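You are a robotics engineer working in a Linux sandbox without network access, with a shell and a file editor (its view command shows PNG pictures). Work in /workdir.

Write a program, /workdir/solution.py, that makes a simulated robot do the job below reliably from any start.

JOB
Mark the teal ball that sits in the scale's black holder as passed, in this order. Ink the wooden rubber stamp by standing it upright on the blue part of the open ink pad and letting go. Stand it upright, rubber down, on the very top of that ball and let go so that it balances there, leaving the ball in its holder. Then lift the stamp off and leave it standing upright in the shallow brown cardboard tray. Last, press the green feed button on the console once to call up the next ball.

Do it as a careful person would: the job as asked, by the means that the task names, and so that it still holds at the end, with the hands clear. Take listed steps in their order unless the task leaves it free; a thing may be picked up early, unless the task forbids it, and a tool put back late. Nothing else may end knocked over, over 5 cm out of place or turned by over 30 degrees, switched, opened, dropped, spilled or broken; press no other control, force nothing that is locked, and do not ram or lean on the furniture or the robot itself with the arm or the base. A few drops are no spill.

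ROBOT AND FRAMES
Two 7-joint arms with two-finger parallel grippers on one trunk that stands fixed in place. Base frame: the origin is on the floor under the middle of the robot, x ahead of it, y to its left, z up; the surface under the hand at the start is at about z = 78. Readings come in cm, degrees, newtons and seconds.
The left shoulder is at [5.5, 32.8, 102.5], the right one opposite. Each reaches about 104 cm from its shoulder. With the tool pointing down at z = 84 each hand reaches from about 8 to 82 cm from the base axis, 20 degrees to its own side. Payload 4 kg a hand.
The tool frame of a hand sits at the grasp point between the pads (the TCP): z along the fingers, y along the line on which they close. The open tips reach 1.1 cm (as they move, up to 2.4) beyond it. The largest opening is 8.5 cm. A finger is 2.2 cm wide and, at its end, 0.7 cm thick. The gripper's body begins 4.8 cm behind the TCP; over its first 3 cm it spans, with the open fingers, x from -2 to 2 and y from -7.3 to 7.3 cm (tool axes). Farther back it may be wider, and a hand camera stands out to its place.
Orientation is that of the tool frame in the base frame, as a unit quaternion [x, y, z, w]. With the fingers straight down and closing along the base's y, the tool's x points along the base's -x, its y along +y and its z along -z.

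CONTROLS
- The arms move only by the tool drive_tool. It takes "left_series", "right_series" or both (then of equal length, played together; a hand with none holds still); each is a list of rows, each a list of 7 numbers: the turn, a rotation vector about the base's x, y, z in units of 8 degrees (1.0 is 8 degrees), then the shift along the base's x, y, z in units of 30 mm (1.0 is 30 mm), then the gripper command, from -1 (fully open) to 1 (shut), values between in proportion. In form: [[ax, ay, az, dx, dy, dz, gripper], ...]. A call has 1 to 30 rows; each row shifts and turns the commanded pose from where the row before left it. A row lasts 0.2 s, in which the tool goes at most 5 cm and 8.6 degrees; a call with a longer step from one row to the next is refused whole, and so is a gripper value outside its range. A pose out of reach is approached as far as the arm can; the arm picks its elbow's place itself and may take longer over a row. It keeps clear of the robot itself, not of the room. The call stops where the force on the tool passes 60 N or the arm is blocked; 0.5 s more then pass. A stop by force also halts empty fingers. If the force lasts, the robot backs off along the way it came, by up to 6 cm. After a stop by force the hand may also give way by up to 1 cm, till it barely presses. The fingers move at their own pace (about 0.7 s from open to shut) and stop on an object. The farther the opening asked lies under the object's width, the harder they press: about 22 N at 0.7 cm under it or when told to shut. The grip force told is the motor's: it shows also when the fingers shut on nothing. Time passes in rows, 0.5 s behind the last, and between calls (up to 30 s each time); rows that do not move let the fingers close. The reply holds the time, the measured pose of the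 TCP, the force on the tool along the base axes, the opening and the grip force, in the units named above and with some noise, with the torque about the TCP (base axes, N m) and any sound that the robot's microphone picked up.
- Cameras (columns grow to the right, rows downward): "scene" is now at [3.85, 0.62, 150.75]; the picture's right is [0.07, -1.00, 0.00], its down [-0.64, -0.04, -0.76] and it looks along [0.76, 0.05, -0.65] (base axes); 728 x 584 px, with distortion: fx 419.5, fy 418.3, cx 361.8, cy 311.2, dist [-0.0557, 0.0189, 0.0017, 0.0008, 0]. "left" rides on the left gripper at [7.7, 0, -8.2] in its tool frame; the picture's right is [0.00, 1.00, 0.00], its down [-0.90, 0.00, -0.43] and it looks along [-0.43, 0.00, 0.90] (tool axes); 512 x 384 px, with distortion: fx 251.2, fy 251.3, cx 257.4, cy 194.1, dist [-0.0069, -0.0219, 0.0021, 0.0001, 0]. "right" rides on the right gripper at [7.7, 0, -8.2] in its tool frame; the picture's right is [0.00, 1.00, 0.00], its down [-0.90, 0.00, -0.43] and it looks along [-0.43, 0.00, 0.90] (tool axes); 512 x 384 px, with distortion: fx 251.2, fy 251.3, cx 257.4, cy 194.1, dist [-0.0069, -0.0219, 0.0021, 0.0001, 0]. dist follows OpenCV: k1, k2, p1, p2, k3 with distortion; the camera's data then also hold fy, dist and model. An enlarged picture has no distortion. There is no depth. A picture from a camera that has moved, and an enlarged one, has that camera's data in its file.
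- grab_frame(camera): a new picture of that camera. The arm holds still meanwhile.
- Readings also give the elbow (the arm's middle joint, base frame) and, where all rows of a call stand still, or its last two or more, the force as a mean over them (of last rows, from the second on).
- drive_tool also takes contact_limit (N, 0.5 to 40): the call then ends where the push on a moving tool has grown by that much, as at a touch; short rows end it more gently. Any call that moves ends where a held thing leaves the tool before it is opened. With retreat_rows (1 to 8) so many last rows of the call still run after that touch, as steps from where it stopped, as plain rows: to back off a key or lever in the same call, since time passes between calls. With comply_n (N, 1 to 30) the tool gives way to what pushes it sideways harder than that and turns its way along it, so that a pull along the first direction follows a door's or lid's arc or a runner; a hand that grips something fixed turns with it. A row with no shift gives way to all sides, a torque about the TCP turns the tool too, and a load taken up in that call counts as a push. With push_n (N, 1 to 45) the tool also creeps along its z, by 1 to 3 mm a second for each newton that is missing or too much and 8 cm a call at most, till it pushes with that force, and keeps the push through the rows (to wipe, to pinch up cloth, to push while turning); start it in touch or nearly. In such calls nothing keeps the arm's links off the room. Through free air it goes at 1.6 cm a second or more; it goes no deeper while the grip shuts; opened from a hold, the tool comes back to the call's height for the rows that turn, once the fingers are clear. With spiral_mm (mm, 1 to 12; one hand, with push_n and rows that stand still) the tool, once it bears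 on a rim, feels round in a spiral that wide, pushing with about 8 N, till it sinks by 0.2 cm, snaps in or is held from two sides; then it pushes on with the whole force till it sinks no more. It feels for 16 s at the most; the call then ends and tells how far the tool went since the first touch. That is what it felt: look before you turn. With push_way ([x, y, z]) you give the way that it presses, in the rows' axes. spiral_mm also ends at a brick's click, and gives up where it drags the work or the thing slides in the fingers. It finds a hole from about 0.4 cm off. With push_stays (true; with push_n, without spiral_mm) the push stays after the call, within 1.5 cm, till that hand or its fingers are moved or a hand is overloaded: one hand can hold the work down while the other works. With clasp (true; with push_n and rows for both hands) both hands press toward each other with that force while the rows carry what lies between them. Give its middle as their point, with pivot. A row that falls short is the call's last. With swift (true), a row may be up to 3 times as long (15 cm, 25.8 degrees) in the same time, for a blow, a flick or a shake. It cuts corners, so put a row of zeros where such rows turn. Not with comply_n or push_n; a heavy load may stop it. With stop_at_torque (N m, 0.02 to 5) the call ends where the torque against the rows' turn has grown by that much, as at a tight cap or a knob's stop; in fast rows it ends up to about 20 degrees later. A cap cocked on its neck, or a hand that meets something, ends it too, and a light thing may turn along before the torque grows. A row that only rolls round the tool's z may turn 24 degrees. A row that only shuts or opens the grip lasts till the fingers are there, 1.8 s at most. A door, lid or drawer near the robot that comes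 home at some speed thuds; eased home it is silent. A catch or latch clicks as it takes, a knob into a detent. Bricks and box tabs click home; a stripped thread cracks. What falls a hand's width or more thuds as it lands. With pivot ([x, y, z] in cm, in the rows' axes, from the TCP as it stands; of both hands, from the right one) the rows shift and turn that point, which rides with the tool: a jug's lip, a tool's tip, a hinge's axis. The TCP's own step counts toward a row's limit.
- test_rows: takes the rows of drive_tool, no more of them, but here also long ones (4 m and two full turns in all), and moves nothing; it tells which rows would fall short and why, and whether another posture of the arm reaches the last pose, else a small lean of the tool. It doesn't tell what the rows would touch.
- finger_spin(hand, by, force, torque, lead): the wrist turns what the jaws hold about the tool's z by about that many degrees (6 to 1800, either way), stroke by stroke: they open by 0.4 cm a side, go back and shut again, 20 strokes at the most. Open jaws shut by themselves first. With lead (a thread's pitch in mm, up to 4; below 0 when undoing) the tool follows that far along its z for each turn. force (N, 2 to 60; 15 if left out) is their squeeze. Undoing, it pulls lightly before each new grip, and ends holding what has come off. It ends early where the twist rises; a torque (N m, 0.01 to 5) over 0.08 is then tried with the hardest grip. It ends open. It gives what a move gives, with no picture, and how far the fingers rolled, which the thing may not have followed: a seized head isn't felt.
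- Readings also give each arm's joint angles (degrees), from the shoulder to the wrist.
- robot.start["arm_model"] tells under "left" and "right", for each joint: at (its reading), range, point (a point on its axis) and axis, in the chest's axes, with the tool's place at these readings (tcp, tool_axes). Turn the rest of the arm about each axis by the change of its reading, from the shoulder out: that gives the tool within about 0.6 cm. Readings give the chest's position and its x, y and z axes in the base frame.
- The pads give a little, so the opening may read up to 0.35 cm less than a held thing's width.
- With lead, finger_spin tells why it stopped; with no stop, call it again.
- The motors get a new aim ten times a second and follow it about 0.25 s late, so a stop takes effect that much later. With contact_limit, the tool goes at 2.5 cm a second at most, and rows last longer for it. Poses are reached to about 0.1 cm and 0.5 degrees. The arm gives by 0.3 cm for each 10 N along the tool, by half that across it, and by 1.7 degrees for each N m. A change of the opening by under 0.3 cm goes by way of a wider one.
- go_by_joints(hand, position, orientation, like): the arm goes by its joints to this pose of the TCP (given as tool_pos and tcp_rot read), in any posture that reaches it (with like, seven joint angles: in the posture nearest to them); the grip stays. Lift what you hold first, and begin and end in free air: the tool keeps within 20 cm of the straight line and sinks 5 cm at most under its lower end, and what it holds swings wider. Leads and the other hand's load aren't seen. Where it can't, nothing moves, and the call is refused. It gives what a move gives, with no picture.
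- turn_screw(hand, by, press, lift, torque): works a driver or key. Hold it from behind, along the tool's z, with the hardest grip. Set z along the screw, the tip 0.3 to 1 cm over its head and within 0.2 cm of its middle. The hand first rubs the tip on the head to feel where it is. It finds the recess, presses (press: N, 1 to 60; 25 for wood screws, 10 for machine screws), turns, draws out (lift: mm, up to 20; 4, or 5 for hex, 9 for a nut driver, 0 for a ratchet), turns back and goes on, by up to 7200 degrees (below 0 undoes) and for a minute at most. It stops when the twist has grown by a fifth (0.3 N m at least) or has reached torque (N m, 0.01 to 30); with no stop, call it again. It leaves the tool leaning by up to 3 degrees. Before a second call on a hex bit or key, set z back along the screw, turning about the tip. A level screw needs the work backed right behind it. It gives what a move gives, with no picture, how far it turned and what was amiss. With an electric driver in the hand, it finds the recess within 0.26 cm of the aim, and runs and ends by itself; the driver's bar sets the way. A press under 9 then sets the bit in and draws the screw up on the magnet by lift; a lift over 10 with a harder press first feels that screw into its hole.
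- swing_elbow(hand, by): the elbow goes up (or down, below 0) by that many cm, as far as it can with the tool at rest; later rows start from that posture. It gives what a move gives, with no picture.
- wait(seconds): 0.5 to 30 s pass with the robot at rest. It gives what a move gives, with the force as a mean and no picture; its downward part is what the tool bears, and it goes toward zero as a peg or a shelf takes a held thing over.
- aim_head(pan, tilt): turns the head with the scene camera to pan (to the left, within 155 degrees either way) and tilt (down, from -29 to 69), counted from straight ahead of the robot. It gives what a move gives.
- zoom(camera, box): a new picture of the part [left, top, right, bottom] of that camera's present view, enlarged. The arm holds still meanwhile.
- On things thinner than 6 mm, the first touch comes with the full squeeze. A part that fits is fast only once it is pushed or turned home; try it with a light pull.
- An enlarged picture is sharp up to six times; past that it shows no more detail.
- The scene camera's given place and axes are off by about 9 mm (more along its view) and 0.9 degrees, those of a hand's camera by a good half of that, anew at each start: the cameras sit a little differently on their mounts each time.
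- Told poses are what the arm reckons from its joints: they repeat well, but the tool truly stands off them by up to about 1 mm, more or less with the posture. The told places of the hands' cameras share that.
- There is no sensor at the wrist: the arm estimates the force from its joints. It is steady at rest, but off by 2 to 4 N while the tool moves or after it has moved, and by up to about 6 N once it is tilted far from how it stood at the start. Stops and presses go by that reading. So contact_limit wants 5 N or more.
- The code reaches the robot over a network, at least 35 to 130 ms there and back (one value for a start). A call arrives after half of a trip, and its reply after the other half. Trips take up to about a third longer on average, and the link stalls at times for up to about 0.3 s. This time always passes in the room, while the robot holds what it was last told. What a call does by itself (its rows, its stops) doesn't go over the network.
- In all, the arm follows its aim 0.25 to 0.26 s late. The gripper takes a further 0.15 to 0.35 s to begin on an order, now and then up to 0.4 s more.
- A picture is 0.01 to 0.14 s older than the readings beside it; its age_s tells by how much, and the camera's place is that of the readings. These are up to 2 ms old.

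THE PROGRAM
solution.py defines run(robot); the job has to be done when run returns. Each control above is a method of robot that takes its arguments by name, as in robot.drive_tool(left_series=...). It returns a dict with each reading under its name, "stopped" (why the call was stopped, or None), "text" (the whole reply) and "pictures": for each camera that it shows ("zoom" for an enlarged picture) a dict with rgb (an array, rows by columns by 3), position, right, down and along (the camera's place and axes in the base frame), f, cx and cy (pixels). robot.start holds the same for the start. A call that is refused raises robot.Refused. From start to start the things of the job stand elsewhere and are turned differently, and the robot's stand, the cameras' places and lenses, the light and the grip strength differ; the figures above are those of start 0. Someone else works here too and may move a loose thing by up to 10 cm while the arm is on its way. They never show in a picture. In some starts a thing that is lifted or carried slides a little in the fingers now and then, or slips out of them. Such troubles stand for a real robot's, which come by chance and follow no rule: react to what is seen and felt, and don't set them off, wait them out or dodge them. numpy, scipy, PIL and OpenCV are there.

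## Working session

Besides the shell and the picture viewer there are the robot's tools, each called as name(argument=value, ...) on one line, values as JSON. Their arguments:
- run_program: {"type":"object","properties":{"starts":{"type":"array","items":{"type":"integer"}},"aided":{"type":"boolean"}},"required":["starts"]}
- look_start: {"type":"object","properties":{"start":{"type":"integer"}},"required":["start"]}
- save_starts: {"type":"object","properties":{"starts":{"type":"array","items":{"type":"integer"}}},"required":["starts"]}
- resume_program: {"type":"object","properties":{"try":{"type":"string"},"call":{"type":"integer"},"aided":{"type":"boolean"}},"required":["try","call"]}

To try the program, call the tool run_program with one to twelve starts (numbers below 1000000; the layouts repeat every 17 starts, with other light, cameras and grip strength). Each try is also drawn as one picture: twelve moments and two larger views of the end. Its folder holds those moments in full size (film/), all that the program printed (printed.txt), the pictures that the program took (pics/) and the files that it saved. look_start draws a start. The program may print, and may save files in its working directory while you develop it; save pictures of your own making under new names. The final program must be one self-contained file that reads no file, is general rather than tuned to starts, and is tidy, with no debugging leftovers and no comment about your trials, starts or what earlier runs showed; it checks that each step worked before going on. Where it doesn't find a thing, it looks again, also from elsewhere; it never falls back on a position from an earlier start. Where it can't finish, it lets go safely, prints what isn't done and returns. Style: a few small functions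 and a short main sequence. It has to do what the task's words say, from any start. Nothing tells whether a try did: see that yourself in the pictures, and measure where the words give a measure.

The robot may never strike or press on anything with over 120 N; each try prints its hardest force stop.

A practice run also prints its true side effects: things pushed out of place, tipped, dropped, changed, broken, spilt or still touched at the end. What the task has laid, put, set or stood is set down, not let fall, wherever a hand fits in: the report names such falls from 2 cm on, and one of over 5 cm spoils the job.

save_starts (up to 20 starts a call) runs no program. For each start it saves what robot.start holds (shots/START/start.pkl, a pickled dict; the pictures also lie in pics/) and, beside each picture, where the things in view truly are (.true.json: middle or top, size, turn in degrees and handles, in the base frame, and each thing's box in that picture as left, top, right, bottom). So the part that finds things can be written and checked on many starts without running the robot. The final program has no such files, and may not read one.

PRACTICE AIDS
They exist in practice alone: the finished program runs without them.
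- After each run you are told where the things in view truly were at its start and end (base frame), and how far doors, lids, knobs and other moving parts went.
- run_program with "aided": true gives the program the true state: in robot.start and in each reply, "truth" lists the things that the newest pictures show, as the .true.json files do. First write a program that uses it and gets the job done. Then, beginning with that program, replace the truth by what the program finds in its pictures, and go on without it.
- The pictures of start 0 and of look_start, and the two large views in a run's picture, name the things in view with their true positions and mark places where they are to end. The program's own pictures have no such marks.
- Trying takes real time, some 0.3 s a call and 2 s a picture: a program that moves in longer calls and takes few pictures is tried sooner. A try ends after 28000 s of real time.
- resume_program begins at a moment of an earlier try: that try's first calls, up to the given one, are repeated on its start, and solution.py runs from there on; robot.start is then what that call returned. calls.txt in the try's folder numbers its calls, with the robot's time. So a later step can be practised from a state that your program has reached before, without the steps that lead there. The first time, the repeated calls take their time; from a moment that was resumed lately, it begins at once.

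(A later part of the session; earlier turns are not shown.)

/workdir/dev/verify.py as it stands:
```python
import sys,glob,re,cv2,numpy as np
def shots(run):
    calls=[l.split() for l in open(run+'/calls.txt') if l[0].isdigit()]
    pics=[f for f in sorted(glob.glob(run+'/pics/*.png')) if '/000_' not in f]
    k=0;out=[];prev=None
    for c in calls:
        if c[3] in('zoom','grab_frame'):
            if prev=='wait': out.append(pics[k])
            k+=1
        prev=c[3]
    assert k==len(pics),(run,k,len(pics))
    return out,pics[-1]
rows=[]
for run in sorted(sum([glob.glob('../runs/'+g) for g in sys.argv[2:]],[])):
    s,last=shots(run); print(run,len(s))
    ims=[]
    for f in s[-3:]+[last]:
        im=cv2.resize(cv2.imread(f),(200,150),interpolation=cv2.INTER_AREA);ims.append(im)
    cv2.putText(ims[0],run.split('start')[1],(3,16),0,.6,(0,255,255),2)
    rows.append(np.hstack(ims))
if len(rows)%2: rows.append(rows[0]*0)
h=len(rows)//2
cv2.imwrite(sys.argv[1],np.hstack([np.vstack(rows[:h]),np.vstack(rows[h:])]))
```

run_program(starts=[57,58,59,60,61,62,63,64,65,66,67,68], aided=false)

```text
start 57: the program ran to its end; ended at 178 s after 109 calls; force stops 0; side effects: none; picture: runs/023_start57/film.png
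truly, at the start (base frame, cm): rubber stamp middle [35.5, -6.1, 81.7], turned -175.0 degrees; ink pad top [45.5, -4.0, 79.4], turned -68.0 degrees; soccer ball middle [69.8, -21.9, 113.0], turned -90.0 degrees; box lid top [44.7, 36.3, 78.4], turned 110.0 degrees; feed button middle [65.8, 13.5, 83.9], slid to -0.0 (shut 0.0, open 0.4); scale ball holder middle [69.9, -21.9, 100.5], slid to 0.06 (shut -0.1, open 0.4); box lid middle [44.7, 36.3, 80.0], turned 110.0 degrees; ink pad middle [48.9, -2.6, 78.8], turned -68.0 degrees; calibrate button middle [65.8, -0.6, 83.9], slid to -0.0 (shut 0.0, open 0.4); emergency stop middle [72.9, -4.5, 85.9], slid to 0.0 (shut 0.0, open 0.8); main switch middle [66.6, 20.5, 84.5], turned to 90.0 degrees (shut 0.0, open 90.0); air valve lever middle [69.1, 32.0, 84.0], turned to 90.0 degrees (shut 0.0, open 90.0); tare button middle [65.8, 4.1, 83.9], slid to -0.0 (shut 0.0, open 0.4)
truly, at the end (base frame, cm): rubber stamp middle [44.7, 36.4, 82.1], turned 171.0 degrees; ink pad top [45.5, -4.0, 79.4], turned -68.0 degrees; soccer ball middle [69.8, -21.9, 113.0], turned -90.0 degrees; box lid top [44.7, 36.3, 78.4], turned 110.0 degrees; feed button middle [65.8, 13.5, 83.9], slid to -0.0 (shut 0.0, open 0.4); reset button middle [65.8, 8.8, 83.9], slid to -0.0 (shut 0.0, open 0.4); tare button middle [65.8, 4.1, 83.9], slid to -0.0 (shut 0.0, open 0.4); main switch middle [66.6, 20.5, 84.5], turned to 90.0 degrees (shut 0.0, open 90.0); calibrate button middle [65.8, -0.6, 83.9], slid to -0.0 (shut 0.0, open 0.4); emergency stop middle [72.9, -4.5, 85.9], slid to 0.0 (shut 0.0, open 0.8); air valve lever middle [69.1, 32.0, 84.0], turned to 90.0 degrees (shut 0.0, open 90.0); ink pad middle [48.9, -2.6, 78.8], turned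 -68.0 degrees; ball stand middle [90.0, 17.0, 79.4], turned -90.0 degrees; test weight middle [81.0, 35.2, 80.9], turned -90.0 degrees; scale ball holder middle [69.9, -21.9, 100.5], slid to 0.06 (shut -0.1, open 0.4); box lid middle [44.7, 36.3, 80.0], turned 110.0 degrees
truly, parts that move: feed button slides from 0 (shut) to 4 (open) mm: -0 at the start, -0 to 4 on the way, -0 at the end; scale ball holder slides from -1 (shut) to 4 (open) mm: 0.6 at the start, 0.6 to 0.7 on the way, 0.6 at the end; calibrate button slides from 0 (shut) to 4 (open) mm: -0 at the start, -0 to -0 on the way, -0 at the end; emergency stop slides from 0 (shut) to 8 (open) mm: 0 at the start, 0 to 0 on the way, 0 at the end; main switch turns from 0 (shut) to 90 (open) degrees: 90 at the start, 90 to 90 on the way, 90 at the end; air valve lever turns from 0 (shut) to 90 (open) degrees: 90 at the start, 90 to 90 on the way, 90 at the end; tare button slides from 0 (shut) to 4 (open) mm: -0 at the start, -0 to -0 on the way, -0 at the end; reset button slides from 0 (shut) to 4 (open) mm: -0 at the start, -0 to -0 on the way, -0 at the end

start 58: the program ran to its end; ended at 188 s after 116 calls; force stops 0; side effects: none; picture: runs/023_start58/film.png
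truly, at the start (base frame, cm): rubber stamp middle [34.7, -9.3, 81.7], turned 125.0 degrees; ink pad top [44.7, 1.3, 79.4], turned -84.0 degrees; soccer ball middle [69.8, -16.9, 113.0], turned -90.0 degrees; box lid top [43.5, 32.9, 78.4], turned 106.0 degrees; feed button middle [65.8, 18.5, 83.9], slid to -0.0 (shut 0.0, open 0.4); scale ball holder middle [69.9, -16.9, 100.5], slid to 0.06 (shut -0.1, open 0.4); box lid middle [43.5, 32.9, 80.0], turned 106.0 degrees; main switch middle [66.6, 25.5, 84.5], turned to 90.0 degrees (shut 0.0, open 90.0); ink pad middle [48.3, 1.7, 78.8], turned -84.0 degrees; air valve lever middle [69.1, 37.0, 84.0], turned to 90.0 degrees (shut 0.0, open 90.0); emergency stop middle [72.9, 0.5, 85.9], slid to 0.0 (shut 0.0, open 0.8); calibrate button middle [65.8, 4.4, 83.9], slid to -0.0 (shut 0.0, open 0.4); index card middle [43.0, -48.0, 78.1], turned -87.0 degrees
truly, at the end (base frame, cm): rubber stamp middle [43.6, 32.9, 82.1], turned 165.0 degrees; ink pad top [44.7, 1.3, 79.4], turned -84.0 degrees; soccer ball middle [69.8, -16.9, 113.0], turned -90.0 degrees; box lid top [43.5, 32.9, 78.4], turned 106.0 degrees; feed button middle [65.8, 18.5, 83.9], slid to -0.0 (shut 0.0, open 0.4); reset button middle [65.8, 13.8, 83.9], slid to -0.0 (shut 0.0, open 0.4); main switch middle [66.6, 25.5, 84.5], turned to 90.0 degrees (shut 0.0, open 90.0); tare button middle [65.8, 9.1, 83.9], slid to -0.0 (shut 0.0, open 0.4); calibrate button middle [65.8, 4.4, 83.9], slid to -0.0 (shut 0.0, open 0.4); emergency stop middle [72.9, 0.5, 85.9], slid to 0.0 (shut 0.0, open 0.8); air valve lever middle [69.1, 37.0, 84.0], turned to 90.0 degrees (shut 0.0, open 90.0); ink pad middle [48.3, 1.7, 78.8], turned -84.0 degrees; box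 lid middle [43.5, 32.9, 80.0], turned 106.0 degrees; ball stand middle [90.0, 22.0, 79.4], turned -90.0 degrees; scale ball holder middle [69.9, -16.9, 100.5], slid to 0.06 (shut -0.1, open 0.4); test weight middle [76.3, 45.5, 80.9], turned -90.0 degrees
truly, parts that move: feed button slides from 0 (shut) to 4 (open) mm: -0 at the start, -0 to 4 on the way, -0 at the end; scale ball holder slides from -1 (shut) to 4 (open) mm: 0.6 at the start, 0.6 to 0.7 on the way, 0.6 at the end; main switch turns from 0 (shut) to 90 (open) degrees: 90 at the start, 90 to 90 on the way, 90 at the end; air valve lever turns from 0 (shut) to 90 (open) degrees: 90 at the start, 90 to 90 on the way, 90 at the end; emergency stop slides from 0 (shut) to 8 (open) mm: 0 at the start, 0 to 0 on the way, 0 at the end; calibrate button slides from 0 (shut) to 4 (open) mm: -0 at the start, -0 to -0 on the way, -0 at the end; tare button slides from 0 (shut) to 4 (open) mm: -0 at the start, -0 to -0 on the way, -0 at the end; reset button slides from 0 (shut) to 4 (open) mm: -0 at the start, -0 to -0 on the way, -0 at the end

start 59: the program ran to its end; ended at 274 s after 160 calls; force stops 0; side effects: none; picture: runs/023_start59/film.png
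truly, at the start (base frame, cm): rubber stamp middle [42.6, -19.2, 81.7], turned 70.0 degrees; ink pad top [48.8, -2.0, 79.4], turned -160.0 degrees; soccer ball middle [74.8, -16.9, 113.0], turned -90.0 degrees; box lid top [52.0, 20.8, 78.4], turned -90.0 degrees; feed button middle [70.8, 18.5, 83.9], slid to -0.0 (shut 0.0, open 0.4); index card middle [48.0, -48.0, 78.1], turned -87.0 degrees; index card middle [48.0, -65.0, 78.1], turned -92.0 degrees; box lid middle [52.0, 20.8, 80.0], turned -90.0 degrees; lid middle [71.0, -80.0, 99.0], turned -90.0 degrees; scale ball holder middle [74.9, -16.9, 100.5], slid to 0.06 (shut -0.1, open 0.4)
truly, at the end (base frame, cm): rubber stamp middle [51.8, 20.6, 82.1], turned -60.0 degrees; ink pad top [48.9, -2.4, 79.4], turned -160.0 degrees; soccer ball middle [74.8, -16.9, 113.0], turned -90.0 degrees; box lid top [52.0, 20.7, 78.4], turned -90.0 degrees; feed button middle [70.8, 18.5, 83.9], slid to -0.0 (shut 0.0, open 0.4); reset button middle [70.8, 13.8, 83.9], slid to -0.0 (shut 0.0, open 0.4); main switch middle [71.6, 25.5, 84.5], turned to 90.0 degrees (shut 0.0, open 90.0); tare button middle [70.8, 9.1, 83.9], slid to -0.0 (shut 0.0, open 0.4); calibrate button middle [70.8, 4.4, 83.9], slid to -0.0 (shut 0.0, open 0.4); emergency stop middle [77.9, 0.5, 85.9], slid to 0.0 (shut 0.0, open 0.8); box lid middle [52.0, 20.7, 80.0], turned -90.0 degrees; air valve lever middle [74.1, 37.0, 84.0], turned to 90.0 degrees (shut 0.0, open 90.0); test weight middle [86.0, 32.3, 80.9], turned -90.0 degrees; ball stand middle [95.0, 22.0, 79.4], turned -90.0 degrees; ink pad middle [50.2, -5.7, 78.8], turned -160.0 degrees; pressure gauge middle [69.8, 43.7, 79.1], turned -92.0 degrees
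truly, parts that move: feed button slides from 0 (shut) to 4 (open) mm: -0 at the start, -0 to 4 on the way, -0 at the end; scale ball holder slides from -1 (shut) to 4 (open) mm: 0.6 at the start, 0.6 to 0.7 on the way, 0.6 at the end; calibrate button slides from 0 (shut) to 4 (open) mm: -0 at the start, -0 to -0 on the way, -0 at the end; emergency stop slides from 0 (shut) to 8 (open) mm: 0 at the start, 0 to 0 on the way, 0 at the end; tare button slides from 0 (shut) to 4 (open) mm: -0 at the start, -0 to -0 on the way, -0 at the end; reset button slides from 0 (shut) to 4 (open) mm: -0 at the start, -0 to -0 on the way, -0 at the end; main switch turns from 0 (shut) to 90 (open) degrees: 90 at the start, 90 to 90 on the way, 90 at the end; air valve lever turns from 0 (shut) to 90 (open) degrees: 90 at the start, 90 to 90 on the way, 90 at the end
ink_stamp: the stamp slipped out of the fingers
mark_ball: the stamp slipped out of the fingers

start 60: the program ran to its end; ended at 184 s after 117 calls; force stops 0; side effects: none; picture: runs/023_start60/film.png
truly, at the start (base frame, cm): rubber stamp middle [34.8, -14.7, 81.7], turned -23.0 degrees; ink pad top [56.1, -12.4, 79.4], turned 20.0 degrees; soccer ball middle [69.8, -16.9, 113.0], turned -90.0 degrees; box lid top [47.5, 30.5, 78.4], turned -84.0 degrees; feed button middle [65.8, 18.5, 83.9], slid to -0.0 (shut 0.0, open 0.4); scale ball holder middle [69.9, -16.9, 100.5], slid to 0.06 (shut -0.1, open 0.4); box lid middle [47.5, 30.5, 80.0], turned -84.0 degrees; ink pad middle [54.9, -9.0, 78.8], turned 20.0 degrees; main switch middle [66.6, 25.5, 84.5], turned to 90.0 degrees (shut 0.0, open 90.0); air valve lever middle [69.1, 37.0, 84.0], turned to 90.0 degrees (shut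 0.0, open 90.0); emergency stop middle [72.9, 0.5, 85.9], slid to 0.0 (shut 0.0, open 0.8); calibrate button middle [65.8, 4.4, 83.9], slid to -0.0 (shut 0.0, open 0.4); index card middle [43.0, -48.0, 78.1], turned -87.0 degrees
truly, at the end (base frame, cm): rubber stamp middle [47.5, 30.7, 82.1], turned 97.0 degrees; ink pad top [56.1, -12.4, 79.4], turned 20.0 degrees; soccer ball middle [69.8, -16.9, 113.0], turned -90.0 degrees; box lid top [47.5, 30.5, 78.4], turned -84.0 degrees; feed button middle [65.8, 18.5, 83.9], slid to -0.0 (shut 0.0, open 0.4); reset button middle [65.8, 13.8, 83.9], slid to -0.0 (shut 0.0, open 0.4); main switch middle [66.6, 25.5, 84.5], turned to 90.0 degrees (shut 0.0, open 90.0); tare button middle [65.8, 9.1, 83.9], slid to -0.0 (shut 0.0, open 0.4); calibrate button middle [65.8, 4.4, 83.9], slid to -0.0 (shut 0.0, open 0.4); emergency stop middle [72.9, 0.5, 85.9], slid to 0.0 (shut 0.0, open 0.8); air valve lever middle [69.1, 37.0, 84.0], turned to 90.0 degrees (shut 0.0, open 90.0); box lid middle [47.5, 30.5, 80.0], turned -84.0 degrees; test weight middle [81.0, 33.8, 80.9], turned -90.0 degrees; ball stand middle [90.0, 22.0, 79.4], turned -90.0 degrees; ink pad middle [54.9, -9.0, 78.8], turned 20.0 degrees; pressure gauge middle [65.0, 45.2, 79.1], turned -90.0 degrees
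truly, parts that move: feed button slides from 0 (shut) to 4 (open) mm: -0 at the start, -0 to 4 on the way, -0 at the end; scale ball holder slides from -1 (shut) to 4 (open) mm: 0.6 at the start, 0.6 to 0.7 on the way, 0.6 at the end; main switch turns from 0 (shut) to 90 (open) degrees: 90 at the start, 90 to 90 on the way, 90 at the end; air valve lever turns from 0 (shut) to 90 (open) degrees: 90 at the start, 90 to 90 on the way, 90 at the end; emergency stop slides from 0 (shut) to 8 (open) mm: 0 at the start, 0 to 0 on the way, 0 at the end; calibrate button slides from 0 (shut) to 4 (open) mm: -0 at the start, -0 to -0 on the way, -0 at the end; tare button slides from 0 (shut) to 4 (open) mm: -0 at the start, -0 to -0 on the way, -0 at the end; reset button slides from 0 (shut) to 4 (open) mm: -0 at the start, -0 to -0 on the way, -0 at the end

start 61: the program ran to its end; ended at 192 s after 123 calls; force stops 0; side effects: none; picture: runs/023_start61/film.png
truly, at the start (base frame, cm): rubber stamp middle [45.7, -9.8, 81.7], turned -82.0 degrees; ink pad top [56.2, 0.5, 79.4], turned -94.0 degrees; soccer ball middle [79.8, -21.9, 113.0], turned -90.0 degrees; box lid top [54.7, 29.6, 78.4], turned -87.0 degrees; feed button middle [75.8, 13.5, 83.9], slid to -0.0 (shut 0.0, open 0.4); scale ball holder middle [79.9, -21.9, 100.5], slid to 0.06 (shut -0.1, open 0.4); box lid middle [54.7, 29.6, 80.0], turned -87.0 degrees; ink pad middle [59.8, 0.3, 78.8], turned -94.0 degrees
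truly, at the end (base frame, cm): rubber stamp middle [54.6, 30.0, 82.1], turned 14.0 degrees; ink pad top [56.1, 0.5, 79.4], turned -94.0 degrees; soccer ball middle [79.8, -21.9, 113.0], turned -90.0 degrees; box lid top [54.7, 29.6, 78.4], turned -87.0 degrees; feed button middle [75.8, 13.5, 83.9], slid to -0.0 (shut 0.0, open 0.4); reset button middle [75.8, 8.8, 83.9], slid to -0.0 (shut 0.0, open 0.4); tare button middle [75.8, 4.1, 83.9], slid to -0.0 (shut 0.0, open 0.4); main switch middle [76.6, 20.5, 84.5], turned to 90.0 degrees (shut 0.0, open 90.0); calibrate button middle [75.8, -0.6, 83.9], slid to -0.0 (shut 0.0, open 0.4); emergency stop middle [82.9, -4.5, 85.9], slid to 0.0 (shut 0.0, open 0.8); air valve lever middle [79.1, 32.0, 84.0], turned to 90.0 degrees (shut 0.0, open 90.0); ink pad middle [59.7, 0.3, 78.8], turned -94.0 degrees; box lid middle [54.7, 29.6, 80.0], turned -87.0 degrees; ball stand middle [100.0, 17.0, 79.4], turned -90.0 degrees; scale ball holder middle [79.9, -21.9, 100.5], slid to 0.06 (shut -0.1, open 0.4); test weight middle [86.0, 40.5, 80.9], turned -90.0 degrees
truly, parts that move: feed button slides from 0 (shut) to 4 (open) mm: -0 at the start, -0 to 4 on the way, -0 at the end; scale ball holder slides from -1 (shut) to 4 (open) mm: 0.6 at the start, 0.6 to 0.7 on the way, 0.6 at the end; calibrate button slides from 0 (shut) to 4 (open) mm: -0 at the start, -0 to -0 on the way, -0 at the end; emergency stop slides from 0 (shut) to 8 (open) mm: 0 at the start, 0 to 0 on the way, 0 at the end; tare button slides from 0 (shut) to 4 (open) mm: -0 at the start, -0 to -0 on the way, -0 at the end; reset button slides from 0 (shut) to 4 (open) mm: -0 at the start, -0 to -0 on the way, -0 at the end; main switch turns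 from 0 (shut) to 90 (open) degrees: 90 at the start, 90 to 90 on the way, 90 at the end; air valve lever turns from 0 (shut) to 90 (open) degrees: 90 at the start, 90 to 90 on the way, 90 at the end
stow_stamp: the stamp slipped out of the fingers

start 62: the program ran to its end; ended at 150 s after 100 calls; force stops 0; side effects: none; picture: runs/023_start62/film.png
truly, at the start (base frame, cm): rubber stamp middle [51.9, -21.3, 81.7], turned 56.0 degrees; ink pad top [55.5, -5.7, 79.4], turned 67.0 degrees; soccer ball middle [79.8, -16.9, 113.0], turned -90.0 degrees; box lid top [52.2, 30.2, 78.4], turned 4.0 degrees; feed button middle [75.8, 18.5, 83.9], slid to -0.0 (shut 0.0, open 0.4); index card middle [53.0, -48.0, 78.1], turned -87.0 degrees; box lid middle [52.2, 30.2, 80.0], turned 4.0 degrees; index card middle [53.0, -65.0, 78.1], turned -92.0 degrees
truly, at the end (base frame, cm): rubber stamp middle [52.2, 30.2, 82.1], turned 169.0 degrees; ink pad top [55.5, -5.7, 79.4], turned 67.0 degrees; soccer ball middle [79.8, -16.9, 113.0], turned -90.0 degrees; box lid top [52.2, 30.2, 78.4], turned 4.0 degrees; feed button middle [75.8, 18.5, 83.9], slid to -0.0 (shut 0.0, open 0.4); reset button middle [75.8, 13.8, 83.9], slid to -0.0 (shut 0.0, open 0.4); main switch middle [76.6, 25.5, 84.5], turned to 90.0 degrees (shut 0.0, open 90.0); tare button middle [75.8, 9.1, 83.9], slid to -0.0 (shut 0.0, open 0.4); calibrate button middle [75.8, 4.4, 83.9], slid to -0.0 (shut 0.0, open 0.4); emergency stop middle [82.9, 0.5, 85.9], slid to 0.0 (shut 0.0, open 0.8); air valve lever middle [79.1, 37.0, 84.0], turned to 90.0 degrees (shut 0.0, open 90.0); box lid middle [52.2, 30.2, 80.0], turned 4.0 degrees; test weight middle [91.0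, 33.0, 80.9], turned -90.0 degrees; ink pad middle [52.2, -4.3, 78.8], turned 67.0 degrees; ball stand middle [100.0, 22.0, 79.4], turned -90.0 degrees; pressure gauge middle [75.0, 44.4, 79.1], turned -90.0 degrees
truly, parts that move: feed button slides from 0 (shut) to 4 (open) mm: -0 at the start, -0 to 4 on the way, -0 at the end; scale ball holder slides from -1 (shut) to 4 (open) mm: 0.6 at the start, 0.6 to 0.7 on the way, 0.6 at the end; calibrate button slides from 0 (shut) to 4 (open) mm: -0 at the start, -0 to -0 on the way, -0 at the end; emergency stop slides from 0 (shut) to 8 (open) mm: 0 at the start, 0 to 0 on the way, 0 at the end; tare button slides from 0 (shut) to 4 (open) mm: -0 at the start, -0 to -0 on the way, -0 at the end; reset button slides from 0 (shut) to 4 (open) mm: -0 at the start, -0 to -0 on the way, -0 at the end; main switch turns from 0 (shut) to 90 (open) degrees: 90 at the start, 90 to 90 on the way, 90 at the end; air valve lever turns from 0 (shut) to 90 (open) degrees: 90 at the start, 90 to 90 on the way, 90 at the end

start 63: the program ran to its end; ended at 218 s after 129 calls; force stops 0; side effects: none; picture: runs/023_start63/film.png
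truly, at the start (base frame, cm): rubber stamp middle [46.7, -3.4, 81.7], turned -121.0 degrees; ink pad top [59.8, 3.5, 79.4], turned -7.0 degrees; soccer ball middle [74.8, -21.9, 113.0], turned -90.0 degrees; box lid top [47.1, 29.0, 78.4], turned -90.0 degrees; feed button middle [70.8, 13.5, 83.9], slid to -0.0 (shut 0.0, open 0.4); scale ball holder middle [74.9, -21.9, 100.5], slid to 0.06 (shut -0.1, open 0.4); box lid middle [47.1, 29.0, 80.0], turned -90.0 degrees; calibrate button middle [70.8, -0.6, 83.9], slid to -0.0 (shut 0.0, open 0.4); emergency stop middle [77.9, -4.5, 85.9], slid to 0.0 (shut 0.0, open 0.8)
truly, at the end (base frame, cm): rubber stamp middle [47.4, 28.9, 82.1], turned -13.0 degrees; ink pad top [59.8, 3.5, 79.4], turned -6.0 degrees; soccer ball middle [74.8, -21.9, 113.0], turned -90.0 degrees; box lid top [47.1, 29.0, 78.4], turned -90.0 degrees; feed button middle [70.8, 13.5, 83.9], slid to -0.0 (shut 0.0, open 0.4); reset button middle [70.8, 8.8, 83.9], slid to -0.0 (shut 0.0, open 0.4); tare button middle [70.8, 4.1, 83.9], slid to -0.0 (shut 0.0, open 0.4); main switch middle [71.6, 20.5, 84.5], turned to 90.0 degrees (shut 0.0, open 90.0); calibrate button middle [70.8, -0.6, 83.9], slid to -0.0 (shut 0.0, open 0.4); ink pad middle [60.2, 7.1, 78.8], turned -6.0 degrees; emergency stop middle [77.9, -4.5, 85.9], slid to 0.0 (shut 0.0, open 0.8); air valve lever middle [74.1, 32.0, 84.0], turned to 90.0 degrees (shut 0.0, open 90.0); box lid middle [47.1, 29.0, 80.0], turned -90.0 degrees; ball stand middle [95.0, 17.0, 79.4], turned -90.0 degrees; scale ball holder middle [74.9, -21.9, 100.5], slid to 0.06 (shut -0.1, open 0.4); test weight middle [81.1, 40.5, 80.9], turned -90.0 degrees
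truly, parts that move: feed button slides from 0 (shut) to 4 (open) mm: -0 at the start, -0 to 4 on the way, -0 at the end; scale ball holder slides from -1 (shut) to 4 (open) mm: 0.6 at the start, 0.6 to 0.7 on the way, 0.6 at the end; calibrate button slides from 0 (shut) to 4 (open) mm: -0 at the start, -0 to -0 on the way, -0 at the end; emergency stop slides from 0 (shut) to 8 (open) mm: 0 at the start, 0 to 0 on the way, 0 at the end; tare button slides from 0 (shut) to 4 (open) mm: -0 at the start, -0 to -0 on the way, -0 at the end; reset button slides from 0 (shut) to 4 (open) mm: -0 at the start, -0 to -0 on the way, -0 at the end; main switch turns from 0 (shut) to 90 (open) degrees: 90 at the start, 90 to 90 on the way, 90 at the end; air valve lever turns from 0 (shut) to 90 (open) degrees: 90 at the start, 90 to 90 on the way, 90 at the end
stow_stamp: the stamp slipped out of the fingers

start 64: the program ran to its end; ended at 173 s after 110 calls; force stops 0; side effects: none; picture: runs/023_start64/film.png
truly, at the start (base frame, cm): rubber stamp middle [47.7, -22.9, 81.7], turned -100.0 degrees; ink pad top [51.2, 5.3, 79.4], turned 127.0 degrees; soccer ball middle [79.8, -21.9, 113.0], turned -90.0 degrees; box lid top [53.3, 33.9, 78.4], turned -3.0 degrees; feed button middle [75.8, 13.5, 83.9], slid to -0.0 (shut 0.0, open 0.4); scale ball holder middle [79.9, -21.9, 100.5], slid to 0.06 (shut -0.1, open 0.4); box lid middle [53.3, 33.9, 80.0], turned -3.0 degrees; ink pad middle [48.3, 3.1, 78.8], turned 127.0 degrees
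truly, at the end (base frame, cm): rubber stamp middle [53.3, 34.1, 82.1], turned 28.0 degrees; ink pad top [51.2, 5.3, 79.4], turned 127.0 degrees; soccer ball middle [79.8, -21.9, 113.0], turned -90.0 degrees; box lid top [53.3, 33.9, 78.4], turned -2.0 degrees; feed button middle [75.8, 13.5, 83.9], slid to -0.0 (shut 0.0, open 0.4); reset button middle [75.8, 8.8, 83.9], slid to -0.0 (shut 0.0, open 0.4); main switch middle [76.6, 20.5, 84.5], turned to 90.0 degrees (shut 0.0, open 90.0); tare button middle [75.8, 4.1, 83.9], slid to -0.0 (shut 0.0, open 0.4); calibrate button middle [75.8, -0.6, 83.9], slid to -0.0 (shut 0.0, open 0.4); emergency stop middle [82.9, -4.5, 85.9], slid to 0.0 (shut 0.0, open 0.8); air valve lever middle [79.1, 32.0, 84.0], turned to 90.0 degrees (shut 0.0, open 90.0); ink pad middle [48.3, 3.1, 78.8], turned 127.0 degrees; ball stand middle [100.0, 17.0, 79.4], turned -90.0 degrees; box lid middle [53.3, 33.9, 80.0], turned -2.0 degrees; scale ball holder middle [79.9, -21.9, 100.5], slid to 0.06 (shut -0.1, open 0.4); test weight middle [87.1, 40.5, 80.9], turned -90.0 degrees
truly, parts that move: feed button slides from 0 (shut) to 4 (open) mm: -0 at the start, -0 to 4 on the way, -0 at the end; scale ball holder slides from -1 (shut) to 4 (open) mm: 0.6 at the start, 0.6 to 0.7 on the way, 0.6 at the end; calibrate button slides from 0 (shut) to 4 (open) mm: -0 at the start, -0 to -0 on the way, -0 at the end; emergency stop slides from 0 (shut) to 8 (open) mm: 0 at the start, 0 to 0 on the way, 0 at the end; tare button slides from 0 (shut) to 4 (open) mm: -0 at the start, -0 to -0 on the way, -0 at the end; reset button slides from 0 (shut) to 4 (open) mm: -0 at the start, -0 to -0 on the way, -0 at the end; main switch turns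 from 0 (shut) to 90 (open) degrees: 90 at the start, 90 to 90 on the way, 90 at the end; air valve lever turns from 0 (shut) to 90 (open) degrees: 90 at the start, 90 to 90 on the way, 90 at the end

start 65: the program ran to its end; ended at 173 s after 108 calls; force stops 0; side effects: none; picture: runs/023_start65/film.png
truly, at the start (base frame, cm): rubber stamp middle [48.0, -11.9, 81.7], turned 126.0 degrees; ink pad top [58.9, 2.5, 79.4], turned -132.0 degrees; soccer ball middle [79.8, -16.9, 113.0], turned -90.0 degrees; box lid top [51.3, 34.0, 78.4], turned -90.0 degrees; feed button middle [75.8, 18.5, 83.9], slid to -0.0 (shut 0.0, open 0.4); index card middle [53.0, -48.0, 78.1], turned -87.0 degrees; box lid middle [51.3, 34.0, 80.0], turned -90.0 degrees; index card middle [53.0, -65.0, 78.1], turned -92.0 degrees
truly, at the end (base frame, cm): rubber stamp middle [51.5, 34.0, 82.1], turned 152.0 degrees; ink pad top [58.9, 2.5, 79.4], turned -132.0 degrees; soccer ball middle [79.8, -16.9, 113.0], turned -90.0 degrees; box lid top [51.3, 34.0, 78.4], turned -90.0 degrees; feed button middle [75.8, 18.5, 83.9], slid to -0.0 (shut 0.0, open 0.4); reset button middle [75.8, 13.8, 83.9], slid to -0.0 (shut 0.0, open 0.4); tare button middle [75.8, 9.1, 83.9], slid to -0.0 (shut 0.0, open 0.4); main switch middle [76.6, 25.5, 84.5], turned to 90.0 degrees (shut 0.0, open 90.0); calibrate button middle [75.8, 4.4, 83.9], slid to -0.0 (shut 0.0, open 0.4); emergency stop middle [82.9, 0.5, 85.9], slid to 0.0 (shut 0.0, open 0.8); air valve lever middle [79.1, 37.0, 84.0], turned to 90.0 degrees (shut 0.0, open 90.0); ink pad middle [61.6, 0.1, 78.8], turned -132.0 degrees; ball stand middle [100.0, 22.0, 79.4], turned -90.0 degrees;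 box lid middle [51.3, 34.0, 80.0], turned -90.0 degrees; test weight middle [85.3, 45.5, 80.9], turned -90.0 degrees; test weight middle [93.3, 45.5, 80.4], turned -90.0 degrees
truly, parts that move: feed button slides from 0 (shut) to 4 (open) mm: -0 at the start, -0 to 4 on the way, -0 at the end; scale ball holder slides from -1 (shut) to 4 (open) mm: 0.6 at the start, 0.6 to 0.7 on the way, 0.6 at the end; calibrate button slides from 0 (shut) to 4 (open) mm: -0 at the start, -0 to -0 on the way, -0 at the end; emergency stop slides from 0 (shut) to 8 (open) mm: 0 at the start, 0 to 0 on the way, 0 at the end; tare button slides from 0 (shut) to 4 (open) mm: -0 at the start, -0 to -0 on the way, -0 at the end; reset button slides from 0 (shut) to 4 (open) mm: -0 at the start, -0 to -0 on the way, -0 at the end; main switch turns from 0 (shut) to 90 (open) degrees: 90 at the start, 90 to 90 on the way, 90 at the end; air valve lever turns from 0 (shut) to 90 (open) degrees: 90 at the start, 90 to 90 on the way, 90 at the end

start 66: the program ran to its end; ended at 155 s after 104 calls; force stops 0; side effects: none; picture: runs/023_start66/film.png
truly, at the start (base frame, cm): rubber stamp middle [48.6, -27.8, 81.7], turned 92.0 degrees; ink pad top [56.6, -13.2, 79.4], turned -13.0 degrees; soccer ball middle [74.8, -21.9, 113.0], turned -90.0 degrees; box lid top [48.1, 28.5, 78.4], turned 89.0 degrees; feed button middle [70.8, 13.5, 83.9], slid to -0.0 (shut 0.0, open 0.4); scale ball holder middle [74.9, -21.9, 100.5], slid to 0.06 (shut -0.1, open 0.4); box lid middle [48.1, 28.5, 80.0], turned 89.0 degrees; ink pad middle [57.4, -9.7, 78.8], turned -13.0 degrees; calibrate button middle [70.8, -0.6, 83.9], slid to -0.0 (shut 0.0, open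 0.4); emergency stop middle [77.9, -4.5, 85.9], slid to 0.0 (shut 0.0, open 0.8)
truly, at the end (base frame, cm): rubber stamp middle [48.2, 28.8, 82.1], turned -121.0 degrees; ink pad top [56.6, -13.2, 79.4], turned -13.0 degrees; soccer ball middle [74.8, -21.9, 113.0], turned -90.0 degrees; box lid top [48.1, 28.5, 78.4], turned 89.0 degrees; feed button middle [70.8, 13.5, 83.9], slid to -0.0 (shut 0.0, open 0.4); reset button middle [70.8, 8.8, 83.9], slid to -0.0 (shut 0.0, open 0.4); tare button middle [70.8, 4.1, 83.9], slid to -0.0 (shut 0.0, open 0.4); main switch middle [71.6, 20.5, 84.5], turned to 90.0 degrees (shut 0.0, open 90.0); calibrate button middle [70.8, -0.6, 83.9], slid to -0.0 (shut 0.0, open 0.4); emergency stop middle [77.9, -4.5, 85.9], slid to 0.0 (shut 0.0, open 0.8); air valve lever middle [74.1, 32.0, 84.0], turned to 90.0 degrees (shut 0.0, open 90.0); test weight middle [86.0, 28.2, 80.9], turned -90.0 degrees; box lid middle [48.1, 28.5, 80.0], turned 89.0 degrees; ink pad middle [57.4, -9.7, 78.8], turned -13.0 degrees; ball stand middle [95.0, 17.0, 79.4], turned -90.0 degrees; pressure gauge middle [70.0, 39.6, 79.1], turned -90.0 degrees
truly, parts that move: feed button slides from 0 (shut) to 4 (open) mm: -0 at the start, -0 to 4 on the way, -0 at the end; scale ball holder slides from -1 (shut) to 4 (open) mm: 0.6 at the start, 0.6 to 0.7 on the way, 0.6 at the end; calibrate button slides from 0 (shut) to 4 (open) mm: -0 at the start, -0 to -0 on the way, -0 at the end; emergency stop slides from 0 (shut) to 8 (open) mm: 0 at the start, 0 to 0 on the way, 0 at the end; tare button slides from 0 (shut) to 4 (open) mm: -0 at the start, -0 to -0 on the way, -0 at the end; reset button slides from 0 (shut) to 4 (open) mm: -0 at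 the start, -0 to -0 on the way, -0 at the end; main switch turns from 0 (shut) to 90 (open) degrees: 90 at the start, 90 to 90 on the way, 90 at the end; air valve lever turns from 0 (shut) to 90 (open) degrees: 90 at the start, 90 to 90 on the way, 90 at the end

start 67: the program ran to its end; ended at 172 s after 104 calls; force stops 0; side effects: none; picture: runs/023_start67/film.png
truly, at the start (base frame, cm): rubber stamp middle [50.9, -11.2, 81.7], turned 179.0 degrees; ink pad top [62.9, 4.1, 79.4], turned 67.0 degrees; soccer ball middle [79.8, -16.9, 113.0], turned -90.0 degrees; box lid top [56.8, 37.6, 78.4], turned 79.0 degrees; feed button middle [75.8, 18.5, 83.9], slid to -0.0 (shut 0.0, open 0.4); index card middle [53.0, -48.0, 78.1], turned -87.0 degrees; index card middle [53.0, -65.0, 78.1], turned -92.0 degrees; box lid middle [56.8, 37.6, 80.0], turned 79.0 degrees
truly, at the end (base frame, cm): rubber stamp middle [56.5, 37.6, 82.1], turned -58.0 degrees; ink pad top [62.9, 4.1, 79.4], turned 67.0 degrees; soccer ball middle [79.8, -16.9, 113.0], turned -90.0 degrees; box lid top [56.7, 37.6, 78.4], turned 79.0 degrees; feed button middle [75.8, 18.5, 83.9], slid to -0.0 (shut 0.0, open 0.4); reset button middle [75.8, 13.8, 83.9], slid to -0.0 (shut 0.0, open 0.4); tare button middle [75.8, 9.1, 83.9], slid to -0.0 (shut 0.0, open 0.4); main switch middle [76.6, 25.5, 84.5], turned to 90.0 degrees (shut 0.0, open 90.0); calibrate button middle [75.8, 4.4, 83.9], slid to -0.0 (shut 0.0, open 0.4); emergency stop middle [82.9, 0.5, 85.9], slid to 0.0 (shut 0.0, open 0.8); ink pad middle [59.6, 5.4, 78.8], turned 67.0 degrees; air valve lever middle [79.1, 37.0, 84.0], turned to 90.0 degrees (shut 0.0, open 90.0); box lid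 middle [56.7, 37.6, 80.0], turned 79.0 degrees; ball stand middle [100.0, 22.0, 79.4], turned -90.0 degrees; scale ball holder middle [79.9, -16.9, 100.5], slid to 0.06 (shut -0.1, open 0.4); test weight middle [91.0, 42.5, 80.9], turned -90.0 degrees
truly, parts that move: feed button slides from 0 (shut) to 4 (open) mm: -0 at the start, -0 to 4 on the way, -0 at the end; scale ball holder slides from -1 (shut) to 4 (open) mm: 0.6 at the start, 0.6 to 0.7 on the way, 0.6 at the end; calibrate button slides from 0 (shut) to 4 (open) mm: -0 at the start, -0 to -0 on the way, -0 at the end; emergency stop slides from 0 (shut) to 8 (open) mm: 0 at the start, 0 to 0 on the way, 0 at the end; tare button slides from 0 (shut) to 4 (open) mm: -0 at the start, -0 to -0 on the way, -0 at the end; reset button slides from 0 (shut) to 4 (open) mm: -0 at the start, -0 to -0 on the way, -0 at the end; main switch turns from 0 (shut) to 90 (open) degrees: 90 at the start, 90 to 90 on the way, 90 at the end; air valve lever turns from 0 (shut) to 90 (open) degrees: 90 at the start, 90 to 90 on the way, 90 at the end

start 68: the program ran to its end; ended at 174 s after 105 calls; force stops 0; side effects: none; picture: runs/023_start68/film.png
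truly, at the start (base frame, cm): rubber stamp middle [50.4, -8.3, 81.7], turned 115.0 degrees; ink pad top [57.1, 4.2, 79.4], turned 13.0 degrees; soccer ball middle [79.8, -16.9, 113.0], turned -90.0 degrees; box lid top [52.9, 34.0, 78.4], turned -90.0 degrees; feed button middle [75.8, 18.5, 83.9], slid to -0.0 (shut 0.0, open 0.4); index card middle [53.0, -48.0, 78.1], turned -87.0 degrees; box lid middle [52.9, 34.0, 80.0], turned -90.0 degrees; index card middle [53.0, -65.0, 78.1], turned -92.0 degrees
truly, at the end (base frame, cm): rubber stamp middle [52.4, 33.8, 82.1], turned -90.0 degrees; ink pad top [57.1, 4.2, 79.4], turned 13.0 degrees; soccer ball middle [79.8, -16.9, 113.0], turned -90.0 degrees; box lid top [52.9, 33.9, 78.4], turned -90.0 degrees; feed button middle [75.8, 18.5, 83.9], slid to -0.0 (shut 0.0, open 0.4); reset button middle [75.8, 13.8, 83.9], slid to -0.0 (shut 0.0, open 0.4); tare button middle [75.8, 9.1, 83.9], slid to -0.0 (shut 0.0, open 0.4); main switch middle [76.6, 25.5, 84.5], turned to 90.0 degrees (shut 0.0, open 90.0); calibrate button middle [75.8, 4.4, 83.9], slid to -0.0 (shut 0.0, open 0.4); emergency stop middle [82.9, 0.5, 85.9], slid to 0.0 (shut 0.0, open 0.8); air valve lever middle [79.1, 37.0, 84.0], turned to 90.0 degrees (shut 0.0, open 90.0); ink pad middle [56.3, 7.7, 78.8], turned 13.0 degrees; box lid middle [52.9, 33.9, 80.0], turned -90.0 degrees; ball stand middle [100.0, 22.0, 79.4], turned -90.0 degrees; scale ball holder middle [79.9, -16.9, 100.5], slid to 0.06 (shut -0.1, open 0.4); test weight middle [86.9, 45.5, 80.9], turned -90.0 degrees
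truly, parts that move: feed button slides from 0 (shut) to 4 (open) mm: -0 at the start, -0 to 4 on the way, -0 at the end; scale ball holder slides from -1 (shut) to 4 (open) mm: 0.6 at the start, 0.6 to 0.7 on the way, 0.6 at the end; calibrate button slides from 0 (shut) to 4 (open) mm: -0 at the start, -0 to -0 on the way, -0 at the end; emergency stop slides from 0 (shut) to 8 (open) mm: 0 at the start, 0 to 0 on the way, 0 at the end; tare button slides from 0 (shut) to 4 (open) mm: -0 at the start, -0 to -0 on the way, -0 at the end; reset button slides from 0 (shut) to 4 (open) mm: -0 at the start, -0 to -0 on the way, -0 at the end; main switch turns from 0 (shut) to 90 (open) degrees: 90 at the start, 90 to 90 on the way, 90 at the end; air valve lever turns from 0 (shut) to 90 (open) degrees: 90 at the start, 90 to 90 on the way, 90 at the end
```

```bash
cd /workdir/dev; python3 verify.py v023.png '023_*'; for s in 59 61 63; do echo == $s; cat ../runs/023_start$s/printed.txt; done
```

```text
../runs/023_start57 3
../runs/023_start58 3
../runs/023_start59 4
../runs/023_start60 3
../runs/023_start61 3
../runs/023_start62 3
../runs/023_start63 3
../runs/023_start64 3
../runs/023_start65 3
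../runs/023_start66 3
../runs/023_start67 3
../runs/023_start68 3
== 59
ink_stamp: the stamp slipped out of the fingers
mark_ball: the stamp slipped out of the fingers
== 61
stow_stamp: the stamp slipped out of the fingers
== 63
stow_stamp: the stamp slipped out of the fingers
```

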